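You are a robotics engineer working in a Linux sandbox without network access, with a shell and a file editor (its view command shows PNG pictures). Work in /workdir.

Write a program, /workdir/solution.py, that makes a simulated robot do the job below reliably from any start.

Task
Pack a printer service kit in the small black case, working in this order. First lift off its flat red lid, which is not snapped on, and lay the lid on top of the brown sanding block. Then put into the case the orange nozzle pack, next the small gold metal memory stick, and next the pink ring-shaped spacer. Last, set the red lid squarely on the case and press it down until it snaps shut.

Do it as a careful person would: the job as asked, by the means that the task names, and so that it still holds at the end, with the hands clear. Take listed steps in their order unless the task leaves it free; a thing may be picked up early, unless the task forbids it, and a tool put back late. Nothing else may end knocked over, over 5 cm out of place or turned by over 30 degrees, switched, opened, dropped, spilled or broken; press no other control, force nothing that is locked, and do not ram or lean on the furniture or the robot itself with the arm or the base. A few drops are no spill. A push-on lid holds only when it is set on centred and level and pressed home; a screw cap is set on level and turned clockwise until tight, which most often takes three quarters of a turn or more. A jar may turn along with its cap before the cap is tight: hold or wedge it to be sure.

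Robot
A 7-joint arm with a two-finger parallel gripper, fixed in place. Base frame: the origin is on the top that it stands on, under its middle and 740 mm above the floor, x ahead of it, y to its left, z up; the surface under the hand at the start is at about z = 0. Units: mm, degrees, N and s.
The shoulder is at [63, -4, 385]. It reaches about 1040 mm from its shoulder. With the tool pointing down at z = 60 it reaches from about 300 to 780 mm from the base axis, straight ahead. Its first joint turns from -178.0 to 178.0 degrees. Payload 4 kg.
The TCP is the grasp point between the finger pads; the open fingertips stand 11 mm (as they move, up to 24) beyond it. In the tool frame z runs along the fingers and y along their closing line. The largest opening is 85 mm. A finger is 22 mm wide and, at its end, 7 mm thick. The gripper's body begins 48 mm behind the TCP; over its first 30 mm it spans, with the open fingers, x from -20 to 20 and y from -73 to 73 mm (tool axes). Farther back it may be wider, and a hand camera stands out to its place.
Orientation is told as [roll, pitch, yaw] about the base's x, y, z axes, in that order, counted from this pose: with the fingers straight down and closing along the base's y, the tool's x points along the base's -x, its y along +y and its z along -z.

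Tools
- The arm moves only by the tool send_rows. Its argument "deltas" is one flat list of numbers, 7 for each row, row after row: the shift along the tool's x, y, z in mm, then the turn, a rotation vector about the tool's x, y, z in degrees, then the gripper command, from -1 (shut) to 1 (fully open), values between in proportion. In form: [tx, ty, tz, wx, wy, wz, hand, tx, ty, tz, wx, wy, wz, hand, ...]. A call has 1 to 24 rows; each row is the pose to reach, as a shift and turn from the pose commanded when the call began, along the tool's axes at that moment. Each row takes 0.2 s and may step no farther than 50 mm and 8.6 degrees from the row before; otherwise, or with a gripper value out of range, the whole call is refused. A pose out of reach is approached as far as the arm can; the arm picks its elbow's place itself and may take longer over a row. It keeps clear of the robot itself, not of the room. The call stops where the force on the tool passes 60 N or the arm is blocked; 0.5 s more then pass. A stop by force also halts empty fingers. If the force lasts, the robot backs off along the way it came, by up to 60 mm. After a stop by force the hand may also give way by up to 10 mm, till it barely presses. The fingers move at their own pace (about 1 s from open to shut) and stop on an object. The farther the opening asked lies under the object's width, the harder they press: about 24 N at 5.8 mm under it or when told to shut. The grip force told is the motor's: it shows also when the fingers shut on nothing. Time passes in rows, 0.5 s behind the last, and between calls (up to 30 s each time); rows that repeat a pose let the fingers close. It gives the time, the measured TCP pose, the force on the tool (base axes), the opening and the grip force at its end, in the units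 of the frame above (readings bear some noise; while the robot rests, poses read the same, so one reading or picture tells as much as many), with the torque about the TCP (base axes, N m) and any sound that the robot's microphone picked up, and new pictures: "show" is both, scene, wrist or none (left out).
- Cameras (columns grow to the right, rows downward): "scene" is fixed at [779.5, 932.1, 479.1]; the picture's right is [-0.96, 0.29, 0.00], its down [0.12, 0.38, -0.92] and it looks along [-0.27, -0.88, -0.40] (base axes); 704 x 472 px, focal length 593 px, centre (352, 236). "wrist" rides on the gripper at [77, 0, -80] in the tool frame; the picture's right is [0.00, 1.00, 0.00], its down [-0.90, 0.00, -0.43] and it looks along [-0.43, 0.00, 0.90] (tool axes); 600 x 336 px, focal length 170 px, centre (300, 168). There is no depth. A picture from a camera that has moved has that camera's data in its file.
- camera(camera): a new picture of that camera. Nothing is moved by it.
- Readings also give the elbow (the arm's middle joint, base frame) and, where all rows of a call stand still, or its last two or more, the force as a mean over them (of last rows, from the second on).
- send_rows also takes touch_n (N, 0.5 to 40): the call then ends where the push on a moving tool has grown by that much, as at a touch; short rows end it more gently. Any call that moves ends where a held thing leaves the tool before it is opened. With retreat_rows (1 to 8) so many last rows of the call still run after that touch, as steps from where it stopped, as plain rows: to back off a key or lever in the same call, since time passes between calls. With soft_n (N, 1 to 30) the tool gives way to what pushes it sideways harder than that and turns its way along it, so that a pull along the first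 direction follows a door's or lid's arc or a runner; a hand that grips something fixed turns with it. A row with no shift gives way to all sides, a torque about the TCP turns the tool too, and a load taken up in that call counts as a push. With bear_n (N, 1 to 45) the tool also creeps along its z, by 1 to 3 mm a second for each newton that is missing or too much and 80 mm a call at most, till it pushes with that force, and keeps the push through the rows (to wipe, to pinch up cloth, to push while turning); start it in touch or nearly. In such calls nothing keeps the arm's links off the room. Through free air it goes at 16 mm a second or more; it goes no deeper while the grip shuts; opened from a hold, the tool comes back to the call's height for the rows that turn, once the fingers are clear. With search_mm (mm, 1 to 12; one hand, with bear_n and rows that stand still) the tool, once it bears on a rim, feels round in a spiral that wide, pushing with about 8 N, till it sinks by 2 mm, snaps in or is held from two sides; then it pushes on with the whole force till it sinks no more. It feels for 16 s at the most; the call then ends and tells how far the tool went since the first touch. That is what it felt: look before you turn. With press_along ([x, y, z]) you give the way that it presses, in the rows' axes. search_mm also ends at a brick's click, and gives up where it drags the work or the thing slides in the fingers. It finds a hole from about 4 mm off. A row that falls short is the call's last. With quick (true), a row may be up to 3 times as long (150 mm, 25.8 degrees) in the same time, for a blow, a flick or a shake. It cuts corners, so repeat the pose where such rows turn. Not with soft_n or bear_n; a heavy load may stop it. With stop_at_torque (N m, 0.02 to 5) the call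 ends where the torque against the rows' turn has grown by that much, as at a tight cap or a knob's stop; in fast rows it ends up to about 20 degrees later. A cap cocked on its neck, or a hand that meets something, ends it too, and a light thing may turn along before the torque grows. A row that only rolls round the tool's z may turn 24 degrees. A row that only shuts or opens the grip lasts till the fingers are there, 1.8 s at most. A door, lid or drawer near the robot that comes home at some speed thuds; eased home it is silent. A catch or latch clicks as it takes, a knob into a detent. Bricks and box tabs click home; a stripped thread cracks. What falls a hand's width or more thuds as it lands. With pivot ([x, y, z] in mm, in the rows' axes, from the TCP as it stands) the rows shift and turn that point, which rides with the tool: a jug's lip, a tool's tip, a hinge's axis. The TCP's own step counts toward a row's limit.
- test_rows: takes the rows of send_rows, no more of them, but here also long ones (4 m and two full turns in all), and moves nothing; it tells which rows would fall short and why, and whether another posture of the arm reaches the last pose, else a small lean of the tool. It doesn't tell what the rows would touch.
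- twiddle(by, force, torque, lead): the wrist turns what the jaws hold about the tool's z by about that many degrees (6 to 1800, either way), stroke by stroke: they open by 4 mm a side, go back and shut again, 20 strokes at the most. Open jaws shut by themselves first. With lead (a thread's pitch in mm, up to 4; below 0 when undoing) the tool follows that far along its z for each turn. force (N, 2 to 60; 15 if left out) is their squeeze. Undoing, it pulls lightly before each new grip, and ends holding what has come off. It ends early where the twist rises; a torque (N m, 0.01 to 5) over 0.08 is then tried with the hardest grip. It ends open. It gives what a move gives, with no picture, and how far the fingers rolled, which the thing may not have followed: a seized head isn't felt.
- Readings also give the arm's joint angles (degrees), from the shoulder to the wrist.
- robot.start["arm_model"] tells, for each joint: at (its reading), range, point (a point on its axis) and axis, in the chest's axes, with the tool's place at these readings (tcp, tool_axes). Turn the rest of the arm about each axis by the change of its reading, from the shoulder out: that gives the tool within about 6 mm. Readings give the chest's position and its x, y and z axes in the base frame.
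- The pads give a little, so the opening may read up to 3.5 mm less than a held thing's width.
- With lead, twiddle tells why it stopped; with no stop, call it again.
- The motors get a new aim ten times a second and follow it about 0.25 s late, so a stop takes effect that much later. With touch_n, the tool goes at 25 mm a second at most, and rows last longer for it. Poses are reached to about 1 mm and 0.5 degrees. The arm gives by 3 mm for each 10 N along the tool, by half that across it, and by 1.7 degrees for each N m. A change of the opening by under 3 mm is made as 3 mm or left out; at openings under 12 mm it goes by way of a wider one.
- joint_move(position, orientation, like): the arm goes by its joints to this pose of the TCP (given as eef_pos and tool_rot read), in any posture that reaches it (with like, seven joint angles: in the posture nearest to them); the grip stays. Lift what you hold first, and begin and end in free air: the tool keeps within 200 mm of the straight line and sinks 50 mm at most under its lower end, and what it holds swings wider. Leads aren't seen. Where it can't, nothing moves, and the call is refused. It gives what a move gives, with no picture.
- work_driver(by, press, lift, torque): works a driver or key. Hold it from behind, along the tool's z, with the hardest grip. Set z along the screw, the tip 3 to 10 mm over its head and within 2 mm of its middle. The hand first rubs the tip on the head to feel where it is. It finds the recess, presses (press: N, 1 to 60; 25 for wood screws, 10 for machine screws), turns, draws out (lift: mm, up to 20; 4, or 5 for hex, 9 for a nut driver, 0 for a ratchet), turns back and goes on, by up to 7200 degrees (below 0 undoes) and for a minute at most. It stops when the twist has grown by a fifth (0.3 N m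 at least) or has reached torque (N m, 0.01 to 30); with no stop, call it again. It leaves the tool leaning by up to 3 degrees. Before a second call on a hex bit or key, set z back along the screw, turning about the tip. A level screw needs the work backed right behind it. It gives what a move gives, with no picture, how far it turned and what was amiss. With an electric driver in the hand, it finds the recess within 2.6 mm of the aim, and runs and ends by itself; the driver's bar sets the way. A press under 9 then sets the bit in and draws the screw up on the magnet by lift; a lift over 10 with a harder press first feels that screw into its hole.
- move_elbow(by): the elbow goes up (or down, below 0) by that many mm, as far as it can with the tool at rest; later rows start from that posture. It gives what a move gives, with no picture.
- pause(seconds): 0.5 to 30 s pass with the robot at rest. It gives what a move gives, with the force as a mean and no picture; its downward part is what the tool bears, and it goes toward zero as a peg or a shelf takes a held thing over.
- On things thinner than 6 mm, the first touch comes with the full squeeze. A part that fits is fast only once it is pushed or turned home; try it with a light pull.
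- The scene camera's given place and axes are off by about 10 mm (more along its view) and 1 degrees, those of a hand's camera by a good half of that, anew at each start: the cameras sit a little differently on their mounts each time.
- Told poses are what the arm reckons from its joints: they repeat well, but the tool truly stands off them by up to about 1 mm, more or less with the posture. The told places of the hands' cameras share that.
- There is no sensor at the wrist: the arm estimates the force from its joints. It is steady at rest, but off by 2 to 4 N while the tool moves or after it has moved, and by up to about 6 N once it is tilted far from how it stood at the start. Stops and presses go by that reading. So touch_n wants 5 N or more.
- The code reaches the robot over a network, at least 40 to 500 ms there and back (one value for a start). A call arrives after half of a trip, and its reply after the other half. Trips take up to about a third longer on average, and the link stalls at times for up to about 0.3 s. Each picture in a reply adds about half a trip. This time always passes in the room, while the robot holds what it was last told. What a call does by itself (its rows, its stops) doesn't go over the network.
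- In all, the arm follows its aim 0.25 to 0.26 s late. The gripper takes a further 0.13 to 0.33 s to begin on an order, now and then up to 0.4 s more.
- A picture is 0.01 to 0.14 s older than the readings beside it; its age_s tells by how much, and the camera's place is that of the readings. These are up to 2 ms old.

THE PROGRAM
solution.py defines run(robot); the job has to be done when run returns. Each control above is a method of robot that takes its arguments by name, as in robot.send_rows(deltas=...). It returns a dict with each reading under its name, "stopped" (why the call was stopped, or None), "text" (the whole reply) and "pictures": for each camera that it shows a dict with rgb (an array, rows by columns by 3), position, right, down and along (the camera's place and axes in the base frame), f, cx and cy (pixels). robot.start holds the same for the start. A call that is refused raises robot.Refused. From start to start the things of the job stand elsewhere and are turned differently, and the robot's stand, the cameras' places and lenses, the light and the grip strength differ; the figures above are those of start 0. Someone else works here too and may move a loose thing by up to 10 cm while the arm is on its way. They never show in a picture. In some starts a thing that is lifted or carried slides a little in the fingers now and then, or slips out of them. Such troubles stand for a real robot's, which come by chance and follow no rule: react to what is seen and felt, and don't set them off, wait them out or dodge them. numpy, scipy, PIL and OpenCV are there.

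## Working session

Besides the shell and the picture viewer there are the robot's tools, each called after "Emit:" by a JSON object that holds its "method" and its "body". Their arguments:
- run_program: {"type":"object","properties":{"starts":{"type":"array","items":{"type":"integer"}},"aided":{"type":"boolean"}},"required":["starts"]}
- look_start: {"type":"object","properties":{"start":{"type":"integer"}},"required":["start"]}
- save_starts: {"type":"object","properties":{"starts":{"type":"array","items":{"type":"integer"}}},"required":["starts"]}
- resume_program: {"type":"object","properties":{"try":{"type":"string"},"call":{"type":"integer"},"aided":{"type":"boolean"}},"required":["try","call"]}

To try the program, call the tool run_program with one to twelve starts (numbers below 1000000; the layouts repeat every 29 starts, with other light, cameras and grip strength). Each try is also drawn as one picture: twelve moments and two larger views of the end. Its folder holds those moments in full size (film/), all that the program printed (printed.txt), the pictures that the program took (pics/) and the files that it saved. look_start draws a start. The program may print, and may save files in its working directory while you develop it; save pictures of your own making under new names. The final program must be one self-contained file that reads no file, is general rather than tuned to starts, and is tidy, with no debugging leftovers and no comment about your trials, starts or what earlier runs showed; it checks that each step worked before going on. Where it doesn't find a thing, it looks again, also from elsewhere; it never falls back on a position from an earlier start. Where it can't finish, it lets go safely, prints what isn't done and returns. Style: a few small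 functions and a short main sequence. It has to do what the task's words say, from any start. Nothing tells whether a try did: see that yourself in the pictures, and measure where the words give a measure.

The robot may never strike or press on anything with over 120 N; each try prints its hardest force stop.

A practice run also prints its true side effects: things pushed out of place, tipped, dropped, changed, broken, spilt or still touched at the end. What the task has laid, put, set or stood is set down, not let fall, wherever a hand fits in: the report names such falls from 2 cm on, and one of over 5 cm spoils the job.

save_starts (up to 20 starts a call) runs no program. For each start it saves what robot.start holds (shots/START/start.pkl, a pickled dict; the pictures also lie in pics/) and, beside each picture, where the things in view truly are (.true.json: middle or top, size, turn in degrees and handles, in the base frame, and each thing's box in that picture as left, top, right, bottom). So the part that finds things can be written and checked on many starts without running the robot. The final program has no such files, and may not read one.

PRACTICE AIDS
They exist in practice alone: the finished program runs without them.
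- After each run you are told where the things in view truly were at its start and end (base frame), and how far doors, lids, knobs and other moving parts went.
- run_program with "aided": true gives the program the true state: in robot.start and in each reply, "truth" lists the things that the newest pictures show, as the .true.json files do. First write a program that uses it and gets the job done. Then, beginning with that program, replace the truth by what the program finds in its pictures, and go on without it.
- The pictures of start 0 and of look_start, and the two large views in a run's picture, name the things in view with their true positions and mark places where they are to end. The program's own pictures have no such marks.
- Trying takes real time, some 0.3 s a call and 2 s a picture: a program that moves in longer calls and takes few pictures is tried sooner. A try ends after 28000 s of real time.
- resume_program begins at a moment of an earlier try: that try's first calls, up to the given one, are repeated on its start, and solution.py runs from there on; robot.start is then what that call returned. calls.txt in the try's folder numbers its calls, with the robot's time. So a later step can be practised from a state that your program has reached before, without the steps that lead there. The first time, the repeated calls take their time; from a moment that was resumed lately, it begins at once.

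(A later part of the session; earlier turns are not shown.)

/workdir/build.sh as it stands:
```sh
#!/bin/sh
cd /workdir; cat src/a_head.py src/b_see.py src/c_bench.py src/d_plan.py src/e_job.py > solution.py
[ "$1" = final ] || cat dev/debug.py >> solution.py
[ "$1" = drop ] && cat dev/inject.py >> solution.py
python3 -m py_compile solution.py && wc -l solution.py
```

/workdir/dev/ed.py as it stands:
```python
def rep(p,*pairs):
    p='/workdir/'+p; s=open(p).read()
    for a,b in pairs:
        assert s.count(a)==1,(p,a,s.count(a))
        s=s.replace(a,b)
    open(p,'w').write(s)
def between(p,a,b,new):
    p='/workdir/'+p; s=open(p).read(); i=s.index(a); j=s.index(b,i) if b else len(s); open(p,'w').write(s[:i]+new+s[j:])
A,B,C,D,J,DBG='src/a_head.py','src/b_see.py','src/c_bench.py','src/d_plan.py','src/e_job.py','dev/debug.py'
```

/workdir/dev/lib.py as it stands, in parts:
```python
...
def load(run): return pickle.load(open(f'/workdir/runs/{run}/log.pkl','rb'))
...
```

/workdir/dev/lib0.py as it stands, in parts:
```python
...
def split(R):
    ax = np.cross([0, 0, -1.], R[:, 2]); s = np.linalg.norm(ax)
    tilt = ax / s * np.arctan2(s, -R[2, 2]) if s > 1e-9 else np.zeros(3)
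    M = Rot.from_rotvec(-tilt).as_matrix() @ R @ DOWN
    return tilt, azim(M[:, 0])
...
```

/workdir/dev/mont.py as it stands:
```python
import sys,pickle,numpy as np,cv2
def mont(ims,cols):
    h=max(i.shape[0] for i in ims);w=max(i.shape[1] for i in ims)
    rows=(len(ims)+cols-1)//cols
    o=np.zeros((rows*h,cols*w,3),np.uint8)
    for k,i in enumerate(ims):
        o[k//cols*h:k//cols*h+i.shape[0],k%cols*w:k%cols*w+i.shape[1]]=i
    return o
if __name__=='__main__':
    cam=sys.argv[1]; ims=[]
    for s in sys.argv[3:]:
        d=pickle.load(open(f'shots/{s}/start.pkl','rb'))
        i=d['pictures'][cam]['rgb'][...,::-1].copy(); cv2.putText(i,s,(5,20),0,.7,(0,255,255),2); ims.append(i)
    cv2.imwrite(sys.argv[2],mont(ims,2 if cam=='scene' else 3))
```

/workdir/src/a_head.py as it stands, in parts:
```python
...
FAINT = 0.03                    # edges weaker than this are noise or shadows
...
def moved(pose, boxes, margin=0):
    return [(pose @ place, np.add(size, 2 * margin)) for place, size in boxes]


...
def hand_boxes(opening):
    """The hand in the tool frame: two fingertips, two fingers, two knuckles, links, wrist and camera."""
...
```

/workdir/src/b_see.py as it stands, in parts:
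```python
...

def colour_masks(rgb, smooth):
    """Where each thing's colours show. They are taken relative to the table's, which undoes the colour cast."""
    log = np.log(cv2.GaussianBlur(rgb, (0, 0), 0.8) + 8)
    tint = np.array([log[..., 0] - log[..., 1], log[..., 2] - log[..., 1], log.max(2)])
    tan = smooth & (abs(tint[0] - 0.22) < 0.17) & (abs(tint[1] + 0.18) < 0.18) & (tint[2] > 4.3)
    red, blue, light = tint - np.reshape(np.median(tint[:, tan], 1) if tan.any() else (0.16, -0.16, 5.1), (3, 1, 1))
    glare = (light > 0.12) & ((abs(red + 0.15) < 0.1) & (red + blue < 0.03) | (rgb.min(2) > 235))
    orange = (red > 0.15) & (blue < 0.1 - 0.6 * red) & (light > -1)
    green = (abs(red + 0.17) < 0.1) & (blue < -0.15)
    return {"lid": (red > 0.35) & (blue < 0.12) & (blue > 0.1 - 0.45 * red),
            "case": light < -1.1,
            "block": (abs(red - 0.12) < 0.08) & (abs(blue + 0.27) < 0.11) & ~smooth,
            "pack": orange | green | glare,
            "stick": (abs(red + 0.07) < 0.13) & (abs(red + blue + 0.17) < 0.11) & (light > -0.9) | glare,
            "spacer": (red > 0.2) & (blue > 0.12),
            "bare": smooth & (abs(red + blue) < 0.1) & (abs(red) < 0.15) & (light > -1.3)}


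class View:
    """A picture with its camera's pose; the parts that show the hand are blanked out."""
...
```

Emit:
{"method": "save_starts", "body": {"starts": [300161,300162,300163,300164,300165,300166,300167,300168,300169,300170,300171,300172,300173,300174,300175,300176,300177,300178,300179,300180]}}

```text
shots/300161: start.pkl, pics/000_scene.true.json, pics/000_wrist.true.json
shots/300162: start.pkl, pics/000_scene.true.json, pics/000_wrist.true.json
shots/300163: start.pkl, pics/000_scene.true.json, pics/000_wrist.true.json
shots/300164: start.pkl, pics/000_scene.true.json, pics/000_wrist.true.json
shots/300165: start.pkl, pics/000_scene.true.json, pics/000_wrist.true.json
shots/300166: start.pkl, pics/000_scene.true.json, pics/000_wrist.true.json
shots/300167: start.pkl, pics/000_scene.true.json, pics/000_wrist.true.json
shots/300168: start.pkl, pics/000_scene.true.json, pics/000_wrist.true.json
shots/300169: start.pkl, pics/000_scene.true.json, pics/000_wrist.true.json
shots/300170: start.pkl, pics/000_scene.true.json, pics/000_wrist.true.json
shots/300171: start.pkl, pics/000_scene.true.json, pics/000_wrist.true.json
shots/300172: start.pkl, pics/000_scene.true.json, pics/000_wrist.true.json
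shots/300173: start.pkl, pics/000_scene.true.json, pics/000_wrist.true.json
shots/300174: start.pkl, pics/000_scene.true.json, pics/000_wrist.true.json
shots/300175: start.pkl, pics/000_scene.true.json, pics/000_wrist.true.json
shots/300176: start.pkl, pics/000_scene.true.json, pics/000_wrist.true.json
shots/300177: start.pkl, pics/000_scene.true.json, pics/000_wrist.true.json
shots/300178: start.pkl, pics/000_scene.true.json, pics/000_wrist.true.json
shots/300179: start.pkl, pics/000_scene.true.json, pics/000_wrist.true.json
shots/300180: start.pkl, pics/000_scene.true.json, pics/000_wrist.true.json
```

Emit:
{"method": "save_starts", "body": {"starts": [300181,300182,300183,300184,300185,300186,300187,300188,300189,300190,300191,300192,300193,300194,300195,300196,300197,300198,300199,300200]}}

```text
shots/300181: start.pkl, pics/000_scene.true.json, pics/000_wrist.true.json
shots/300182: start.pkl, pics/000_scene.true.json, pics/000_wrist.true.json
shots/300183: start.pkl, pics/000_scene.true.json, pics/000_wrist.true.json
shots/300184: start.pkl, pics/000_scene.true.json, pics/000_wrist.true.json
shots/300185: start.pkl, pics/000_scene.true.json, pics/000_wrist.true.json
shots/300186: start.pkl, pics/000_scene.true.json, pics/000_wrist.true.json
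shots/300187: start.pkl, pics/000_scene.true.json, pics/000_wrist.true.json
shots/300188: start.pkl, pics/000_scene.true.json, pics/000_wrist.true.json
shots/300189: start.pkl, pics/000_scene.true.json, pics/000_wrist.true.json
shots/300190: start.pkl, pics/000_scene.true.json, pics/000_wrist.true.json
shots/300191: start.pkl, pics/000_scene.true.json, pics/000_wrist.true.json
shots/300192: start.pkl, pics/000_scene.true.json, pics/000_wrist.true.json
shots/300193: start.pkl, pics/000_scene.true.json, pics/000_wrist.true.json
shots/300194: start.pkl, pics/000_scene.true.json, pics/000_wrist.true.json
shots/300195: start.pkl, pics/000_scene.true.json, pics/000_wrist.true.json
shots/300196: start.pkl, pics/000_scene.true.json, pics/000_wrist.true.json
shots/300197: start.pkl, pics/000_scene.true.json, pics/000_wrist.true.json
shots/300198: start.pkl, pics/000_scene.true.json, pics/000_wrist.true.json
shots/300199: start.pkl, pics/000_scene.true.json, pics/000_wrist.true.json
shots/300200: start.pkl, pics/000_scene.true.json, pics/000_wrist.true.json
```

```bash
cd /workdir; cat > dev/cast.py <<'E'
"""table tint, blur and grain in the first wrist picture of every saved start and run"""
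import sys; sys.path.insert(0,'/workdir/dev')
from lib import *
import multiprocessing
def view(f):
    j=json.load(open(f[:-3]+'json')); j['rgb']=cv2.imread(f)[...,::-1]
    r,dn,al=(np.array(j[k]) for k in('right','down','along'))
    tx=-0.9*dn-0.43*al; tz=-0.43*dn+0.9*al; T=np.eye(4); T[:3,0]=tx; T[:3,1]=r; T[:3,2]=tz; T[:3,3]=np.array(j['position'])-77*tx+80*tz
    return View(j,np.eye(4),moved(T,hand_boxes(85)[:7],1)),T,j
def tints(v,j):
    rgb=j['rgb'].astype(np.float32)
    smooth = cv2.blur(norm(v.edges, axis=2), (5, 5)) < FAINT ** 2
    log = np.log(cv2.GaussianBlur(rgb, (0, 0), 0.8) + 8)
    return rgb,smooth,np.array([log[..., 0] - log[..., 1], log[..., 2] - log[..., 1], log.max(2)])
def work(f):
    v,T,j=view(f); rgb,smooth,tint=tints(v,j)
    tan = smooth & (abs(tint[0] - 0.22) < 0.17) & (abs(tint[1] + 0.18) < 0.18) & (tint[2] > 4.3)
    old=np.median(tint[:,tan],1) if tan.any() else np.zeros(3)
    wide=smooth&(v.clear>.9)&(abs(tint[0]-.15)<.35)&(abs(tint[1]+.15)<.3)&(tint[2]>4.0)
    t=tint[:,wide]; w=t[0]-t[1]; k=abs(w-np.percentile(w,85))<.07; new=np.median(t[:,k],1)
    g=rgb.mean(2); hp=g-cv2.GaussianBlur(g,(0,0),1.5); m=np.zeros_like(wide); m[wide]=k
    grain=np.median(abs(hp[m]))/np.median(g[m])*100
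    e=np.sqrt(norm(v.edges,axis=2)); g1=cv2.GaussianBlur(g,(0,0),.6); g2=cv2.GaussianBlur(g,(0,0),2)
    a,b=(np.hypot(cv2.Scharr(x,-1,1,0),cv2.Scharr(x,-1,0,1)) for x in(g1,g2)); s=b>np.percentile(b,98.5)
    return f,old,new,tan.mean(),m.mean(),grain,np.percentile(a[s]/b[s],85),smooth[v.clear>.9].mean(),j['f']
if __name__=='__main__':
    fs=sorted(glob.glob('/workdir/shots/*/pics/000_wrist.png'))+sorted(glob.glob('/workdir/runs/0[45]*/pics/000_wrist.png'))
    with multiprocessing.Pool(2) as P: R=P.map(work,fs,8)
    pickle.dump(R,open('/tmp/cast.pkl','wb'))
    N=np.array([[*r[2],r[2][0]+r[2][1],*r[3:]] for r in R]); np.set_printoptions(precision=2,suppress=True,linewidth=160)
    for i,n in enumerate('red blue light sum tan new grain sharp smooth f'.split()):
        o=N[:,i].argsort(); nm=lambda k:R[k][0].split('/')[3].split('start')[-1]
        print(n,np.percentile(N[:,i],[0,1,5,50,95,99,100]),[nm(k) for k in o[:5]],[nm(k) for k in o[-5:]])
    for r in R:
        if abs(r[1]-r[2])[:2].max()>.035: print(r[0].split('/')[3],r[1],r[2],round(r[3],3),round(r[4],3))
E
OMP_NUM_THREADS=1 python3 dev/cast.py
```

```text
red [-0.02  0.07  0.12  0.16  0.21  0.25  0.25] ['904773', '300124', '244', '300092', '300133'] ['1037', '1014', '300014', '1032', '1032']
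blue [-0.25 -0.23 -0.21 -0.15 -0.1  -0.08 -0.04] ['252', '1032', '1032', '269', '1018'] ['300186', '231', '300092', '244', '904773']
light [4.86 5.   5.06 5.21 5.36 5.41 5.43] ['300059', '904773', '231', '300001', '300162'] ['220', '300031', '300151', '38', '300064']
sum [-0.07 -0.04 -0.03  0.    0.04  0.05  0.08] ['300124', '904773', '300195', '300144', '300164'] ['300149', '1036', '300014', '300031', '231']
tan [0.   0.19 0.22 0.32 0.52 0.57 0.58] ['904773', '300124', '244', '300092', '17'] ['248', '1032', '1032', '228', '1014']
new [0.11 0.13 0.15 0.19 0.25 0.3  0.36] ['300059', '300146', '300129', '224', '300001'] ['300158', '300038', '300042', '228', '300030']
grain [0.24 0.25 0.28 0.5  0.91 1.03 1.24] ['268', '300091', '1036', '1032', '1032'] ['262', '300173', '257', '300162', '300059']
sharp [1.81 1.89 1.94 2.34 2.73 2.81 2.83] ['255', '300069', '300172', '1050', '300039'] ['28', '261', '300065', '4', '235']
smooth [0.35 0.46 0.55 0.67 0.78 0.85 0.89] ['300059', '257', '300129', '300088', '300001'] ['228', '240', '300100', '300071', '300175']
f [170.1 170.1 170.1 170.1 170.1 170.1 170.1] ['0', '1', '10', '1000', '1001'] ['688205', '745591', '830126', '904773', '987654']
1003 [ 0.12 -0.04  4.67] [ 0.19 -0.17  5.22] 0.441 0.154
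1009 [ 0.13 -0.12  4.68] [ 0.19 -0.17  5.16] 0.455 0.18
1012 [ 0.12 -0.09  4.75] [ 0.21 -0.2   5.31] 0.5 0.161
1014 [ 0.17 -0.13  4.83] [ 0.25 -0.21  5.3 ] 0.58 0.219
1024 [ 0.1  -0.11  4.69] [ 0.17 -0.19  5.2 ] 0.468 0.187
1032 [ 0.17 -0.13  4.86] [ 0.25 -0.24  5.4 ] 0.568 0.195
1033 [ 0.13 -0.1   4.83] [ 0.21 -0.17  5.26] 0.524 0.207
1038 [ 0.14 -0.07  4.83] [ 0.2  -0.16  5.36] 0.473 0.181
1046 [ 0.12 -0.14  4.73] [ 0.17 -0.18  5.21] 0.473 0.184
1053 [ 0.13 -0.1   4.86] [ 0.18 -0.15  5.35] 0.424 0.187
1056 [ 0.12 -0.12  4.55] [ 0.18 -0.17  5.03] 0.426 0.156
300013 [ 0.19 -0.17  5.13] [ 0.22 -0.21  5.14] 0.447 0.169
300014 [ 0.18 -0.11  4.82] [ 0.25 -0.18  5.28] 0.469 0.192
300015 [ 0.11 -0.04  4.62] [ 0.19 -0.17  5.11] 0.476 0.16
300019 [ 0.1  -0.09  4.64] [ 0.19 -0.19  5.19] 0.466 0.17
300020 [ 0.09 -0.07  4.71] [ 0.18 -0.19  5.21] 0.505 0.192
300032 [ 0.13 -0.07  4.71] [ 0.21 -0.18  5.28] 0.526 0.165
300033 [ 0.12 -0.08  4.76] [ 0.2  -0.19  5.26] 0.486 0.179
300035 [ 0.11 -0.1   4.83] [ 0.18 -0.17  5.27] 0.473 0.19
300040 [ 0.09 -0.08  4.86] [ 0.16 -0.18  5.37] 0.523 0.196
300052 [ 0.11 -0.14  4.82] [ 0.17 -0.19  5.26] 0.504 0.214
300055 [ 0.09 -0.09  4.66] [ 0.16 -0.16  5.22] 0.345 0.135
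300069 [ 0.14 -0.06  4.7 ] [ 0.21 -0.17  5.27] 0.481 0.163
300075 [ 0.11 -0.1   4.58] [ 0.18 -0.22  5.15] 0.464 0.155
300090 [ 0.12 -0.17  4.9 ] [ 0.17 -0.21  5.36] 0.533 0.218
300093 [ 0.1  -0.07  4.65] [ 0.19 -0.18  5.16] 0.507 0.187
300098 [ 0.14 -0.14  4.64] [ 0.19 -0.17  5.03] 0.37 0.155
300100 [ 0.12 -0.15  4.81] [ 0.16 -0.17  5.17] 0.531 0.254
300106 [ 0.09 -0.07  4.68] [ 0.17 -0.2   5.26] 0.49 0.148
300107 [ 0.09 -0.05  4.71] [ 0.18 -0.17  5.24] 0.48 0.16
300110 [ 0.1  -0.09  4.64] [ 0.19 -0.18  5.08] 0.476 0.175
300111 [ 0.11 -0.1   4.75] [ 0.18 -0.18  5.24] 0.472 0.192
300112 [ 0.12 -0.07  4.72] [ 0.2  -0.19  5.25] 0.51 0.182
300115 [ 0.15 -0.13  4.78] [ 0.18 -0.17  5.1 ] 0.423 0.185
300116 [ 0.11 -0.07  4.86] [ 0.18 -0.18  5.39] 0.475 0.155
300120 [ 0.1  -0.09  4.65] [ 0.16 -0.18  5.15] 0.425 0.163
300121 [ 0.13 -0.08  4.77] [ 0.2  -0.15  5.2 ] 0.437 0.173
300138 [ 0.14 -0.14  4.81] [ 0.16 -0.18  5.15] 0.454 0.191
300142 [ 0.11 -0.11  4.74] [ 0.18 -0.18  5.2 ] 0.454 0.194
300146 [ 0.16 -0.19  5.04] [ 0.2  -0.22  5.02] 0.33 0.122
300151 [ 0.1  -0.07  4.84] [ 0.18 -0.18  5.41] 0.51 0.161
300152 [ 0.08 -0.06  4.7 ] [ 0.16 -0.16  5.31] 0.428 0.15
300163 [ 0.13 -0.06  4.63] [ 0.21 -0.19  5.17] 0.553 0.173
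300165 [ 0.1  -0.08  4.74] [ 0.19 -0.2   5.28] 0.467 0.147
300167 [ 0.12 -0.06  4.75] [ 0.2  -0.15  5.25] 0.42 0.158
300173 [ 0.14 -0.13  4.74] [ 0.17 -0.17  5.16] 0.381 0.159
300178 [ 0.09 -0.13  4.68] [ 0.14 -0.15  5.19] 0.395 0.158
300184 [ 0.1  -0.09  4.83] [ 0.17 -0.16  5.33] 0.483 0.189
300189 [ 0.11 -0.11  4.76] [ 0.18 -0.21  5.26] 0.539 0.203
300195 [ 0.09 -0.11  4.8 ] [ 0.16 -0.21  5.29] 0.523 0.197
300196 [ 0.16 -0.18  4.86] [ 0.18 -0.22  5.1 ] 0.443 0.189
39 [ 0.1  -0.12  4.72] [ 0.18 -0.19  5.19] 0.5 0.193
8 [ 0.16 -0.15  5.1 ] [ 0.19 -0.2   5.16] 0.381 0.134
040_start220 [ 0.11 -0.12  4.97] [ 0.19 -0.19  5.41] 0.534 0.205
040_start222 [ 0.1  -0.06  4.65] [ 0.2  -0.19  5.22] 0.458 0.144
040_start228 [ 0.13 -0.15  4.9 ] [ 0.16 -0.15  5.24] 0.57 0.337
045_start1003 [ 0.12 -0.04  4.67] [ 0.19 -0.17  5.22] 0.441 0.154
046_start1024 [ 0.1  -0.11  4.69] [ 0.17 -0.19  5.2 ] 0.468 0.187
046_start1032 [ 0.17 -0.13  4.86] [ 0.25 -0.24  5.4 ] 0.568 0.195
047_start248 [ 0.13 -0.1   4.93] [ 0.19 -0.2   5.37] 0.567 0.214
047_start249 [ 0.15 -0.17  4.87] [ 0.2  -0.2   5.33] 0.471 0.193
047_start252 [ 0.14 -0.11  4.71] [ 0.21 -0.25  5.15] 0.523 0.18
047_start255 [ 0.09 -0.05  4.66] [ 0.17 -0.18  5.14] 0.488 0.156
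048_start256 [ 0.12 -0.1   4.66] [ 0.21 -0.22  5.23] 0.457 0.139
050_start120487 [ 0.09 -0.06  4.63] [ 0.17 -0.17  5.11] 0.502 0.175
050_start333019 [ 0.12 -0.13  4.77] [ 0.16 -0.16  5.22] 0.359 0.149
050_start507344 [ 0.16 -0.13  4.67] [ 0.18 -0.17  5.12] 0.441 0.185
050_start688205 [ 0.19 -0.13  4.78] [ 0.22 -0.18  5.13] 0.456 0.182
050_start904773 [ 0.08 -0.25  4.82] [-0.02 -0.04  4.91] 0.001 0.19
050_start987654 [ 0.09 -0.09  4.8 ] [ 0.14 -0.15  5.34] 0.364 0.147
```

```bash
cd /workdir; cmp solution.py old/solution_047_final.py && echo same; cat > dev/cast2.py <<'E'
"""candidate estimators of the table's tint on all pictures of recent runs"""
import sys; sys.path.insert(0,'/workdir/dev')
from cast import *
def work(f):
    v,T,j=view(f); rgb,smooth,tint=tints(v,j)
    tan = smooth & (abs(tint[0] - 0.22) < 0.17) & (abs(tint[1] + 0.18) < 0.18) & (tint[2] > 4.3)
    out=[np.median(tint[:,tan],1) if tan.any() else np.zeros(3)]
    t=tint[:,smooth&(abs(tint[0]-.14)<.26)&(abs(tint[1]+.15)<.22)&(tint[2]>4.3)][:,::3]
    if not t.size: return f,np.zeros((5,3))
    w=t[0]-t[1]
    out.append(np.median(t[:,abs(w-np.percentile(w,85,method='nearest'))<.07],1))
    out.append(np.median(t[:,abs(w-np.percentile(w,75,method='nearest'))<.1],1))
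    s=w+t[2]/2
    out.append(np.median(t[:,s>np.percentile(s,85)-.3],1))
    out.append(np.median(t[:,t[2]>np.percentile(t[2],90)-.35],1))
    return f,np.array(out)
if __name__=='__main__':
    fs=sorted(glob.glob('/workdir/runs/04[6789]*/pics/*_wrist.png')+glob.glob('/workdir/runs/050*/pics/*_wrist.png'))
    with multiprocessing.Pool(2) as P: R=P.map(work,fs,8)
    pickle.dump(R,open('/tmp/cast2.pkl','wb'))
    by={}
    for f,o in R: by.setdefault(f.split('/')[3],[]).append(o)
    ref={k:np.median(np.array(v)[:,2],0) for k,v in by.items()}
    D=np.array([o-ref[f.split('/')[3]] for f,o in R]); np.set_printoptions(precision=3,suppress=True,linewidth=160)
    print(len(R))
    for i,n in enumerate(('old','warm85','warm75','mix','bright')):
        d=abs(D[:,i,:2]).max(1); print(n,'tint',np.percentile(d,[50,90,99,99.9,100]),(d>.05).sum(),'light',np.percentile(D[:,i,2],[0,.1,1,50,99,100]),'bias',np.median(D[:,i]-D[:,0],0))
        print('   ',[R[k][0].split('/')[3]+'/'+R[k][0][-13:-10] for k in d.argsort()[::-1][:6]])
E
OMP_NUM_THREADS=1 timeout 560 python3 dev/cast2.py
```

```text
same
3127
old tint [0.005 0.016 0.086 0.264 0.293] 45 light [-0.605 -0.529 -0.425 -0.041  0.149  0.318] bias [0. 0. 0.]
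    ['050_start904773/019', '050_start904773/033', '050_start904773/031', '050_start904773/008', '050_start904773/017', '050_start904773/006']
warm85 tint [0.004 0.018 0.037 0.047 0.052] 1 light [-0.441 -0.397 -0.261  0.022  0.162  0.203] bias [ 0.003 -0.004  0.039]
    ['047_start254/163', '047_start254/083', '047_start254/090', '047_start254/153', '046_start1029/125', '047_start254/159']
warm75 tint [0.004 0.013 0.031 0.038 0.041] 0 light [-0.363 -0.344 -0.255  0.     0.154  0.197] bias [ 0.001 -0.001  0.02 ]
    ['047_start255/093', '050_start333019/107', '047_start251/113', '050_start333019/111', '047_start255/046', '050_start120487/086']
mix tint [0.004 0.012 0.031 0.038 0.04 ] 0 light [-0.323 -0.264 -0.183  0.019  0.159  0.205] bias [ 0.002 -0.002  0.04 ]
    ['047_start255/093', '047_start251/113', '050_start333019/107', '047_start255/046', '047_start251/103', '047_start255/047']
bright tint [0.004 0.013 0.032 0.039 0.041] 0 light [-0.21  -0.177 -0.118  0.053  0.188  0.25 ] bias [ 0.001 -0.001  0.073]
    ['047_start255/093', '047_start255/046', '047_start251/113', '047_start255/047', '050_start333019/107', '047_start251/103']
```

```bash
cd /workdir; python3 - <<'E'
import sys; sys.path.insert(0,'dev')
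from ed import *
rep(B,('''def colour_masks(rgb, smooth):
''','''def table_tint(tint, smooth):
    """The table is the warmest and lightest of the large plain areas without a strong colour."""
    plain = tint[:, smooth & (abs(tint[0] - 0.14) < 0.26) & (abs(tint[1] + 0.15) < 0.22) & (tint[2] > 4.3)]
    if not plain.size:
        return 0.16, -0.16, 5.1
    rank = plain[0] - plain[1] + plain[2] / 2
    return np.median(plain[:, rank > np.percentile(rank, 85) - 0.3], 1)


def colour_masks(rgb, smooth):
'''),
('''    tan = smooth & (abs(tint[0] - 0.22) < 0.17) & (abs(tint[1] + 0.18) < 0.18) & (tint[2] > 4.3)
    red, blue, light = tint - np.reshape(np.median(tint[:, tan], 1) if tan.any() else (0.16, -0.16, 5.1), (3, 1, 1))
    glare = (light > 0.12) &''','''    red, blue, light = tint - np.reshape(table_tint(tint, smooth), (3, 1, 1))
    glare = (light > 0.08) &'''))
from lib import *
fs=sorted(glob.glob('runs/050_start507344/pics/*wrist.png'))
print([os.path.basename(f)[:3] for f in fs])
ims=[]
for f in fs[-30:]:
    o=cv2.resize(cv2.imread(f)[20:290,120:480],(266,200)); cv2.putText(o,os.path.basename(f),(3,14),0,.42,(0,255,255),1); ims.append(o)
cv2.imwrite('/tmp/o2.png',mont(ims,6))
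E
cat > /tmp/t2.py <<'E'
import sys; sys.path.insert(0,'/workdir/dev')
from cast import *
def w(r):
    v,T,j=view(r[0]); rgb,smooth,tint=tints(v,j); return np.array(table_tint(tint,smooth))-r[2]
if __name__=='__main__':
    R=pickle.load(open('/tmp/cast.pkl','rb'))
    with multiprocessing.Pool(2) as P: D=np.array(P.map(w,R,8))
    print(np.percentile(D,[0,1,50,99,100],axis=0).round(3))
E
OMP_NUM_THREADS=1 python3 /tmp/t2.py
```

```text
['000', '001', '005', '006', '008', '010', '013', '016', '019', '022', '024', '025', '028', '030', '031', '034', '036', '039', '040', '042', '045', '047', '048', '051', '053', '056', '059', '068', '071', '077', '086', '101', '103', '110', '125', '134', '137', '139', '142', '153', '156', '161', '163', '165', '167', '171', '179', '181', '186', '190', '197', '200', '205', '209', '216', '219', '225', '235']
[[-0.028 -0.008 -0.076]
 [-0.023 -0.006 -0.066]
 [ 0.001 -0.002 -0.014]
 [ 0.004  0.02   0.098]
 [ 0.005  0.03   0.163]]
```

View /tmp/o2.png

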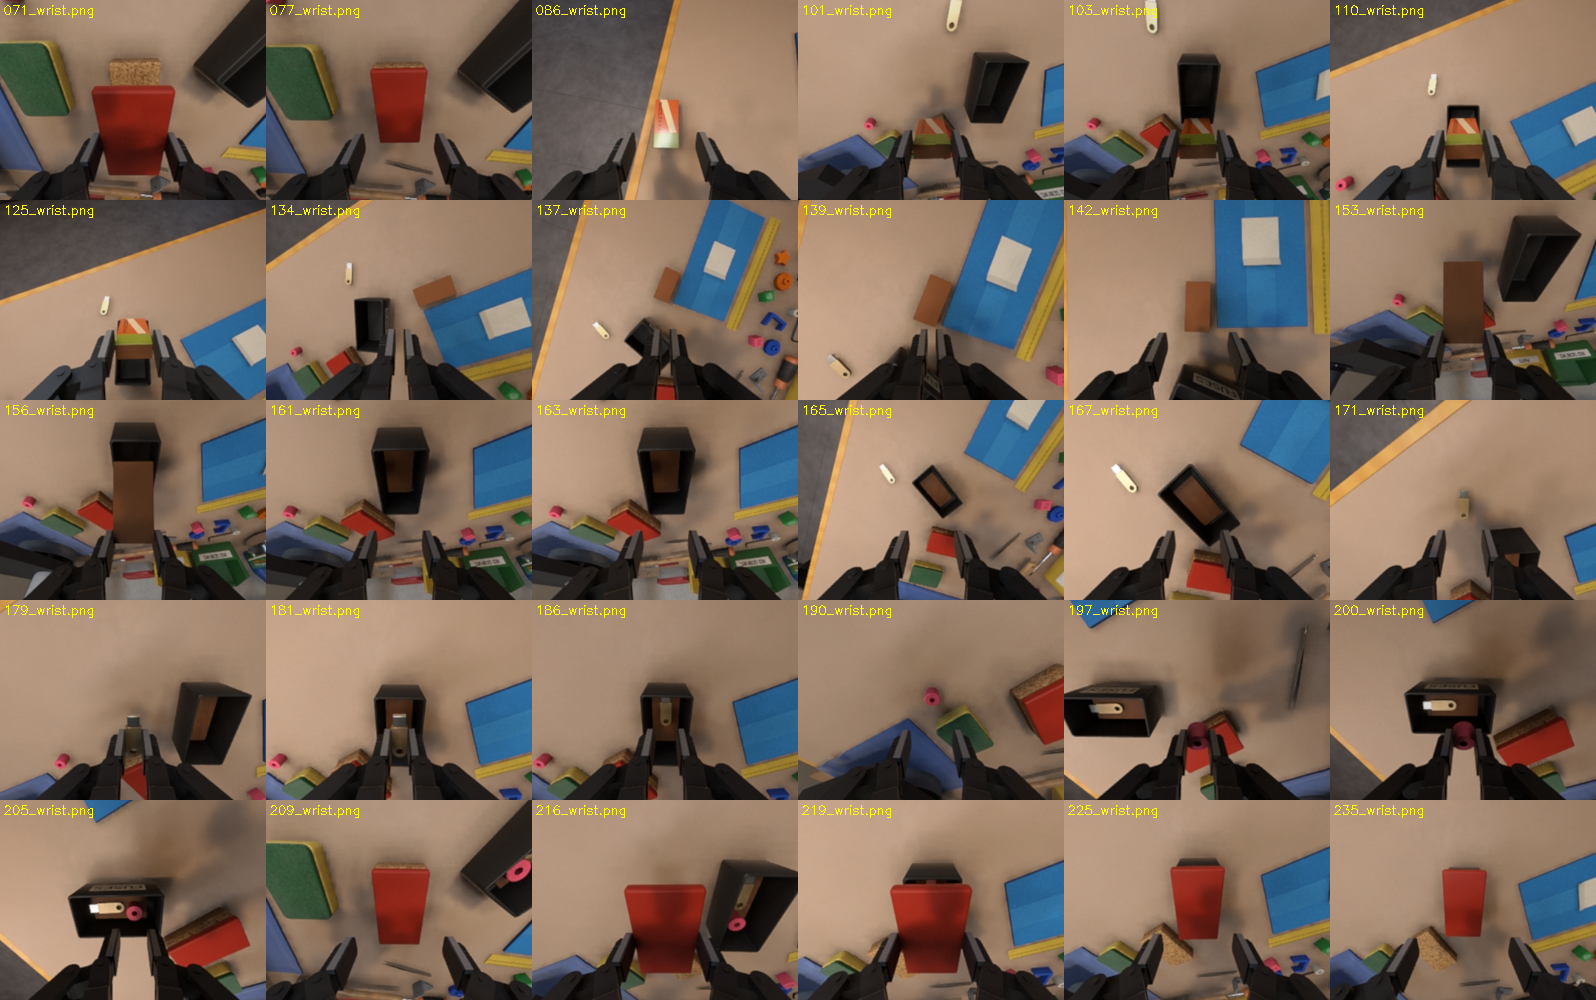

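```bash
cd /workdir; ./build.sh; cat dev/margins.py | head -40
```

```text
1232 solution.py
import sys,glob,re
for f in sorted(glob.glob(f'/workdir/runs/{sys.argv[1]}*/events.txt')):
    ev=open(f).read().split('\n'); low=[]; pic=0
    for l in ev:
        if l.startswith('pic'): pic=l.split()[1]
        m=re.match(r'\d+ fit (\w+) ([\d.]+)',l)
        if m and float(m[2])<0.62: low.append(f'{m[1]}@{pic}:{m[2]}')
    print(f.split('/')[-2],' '.join(low))
```

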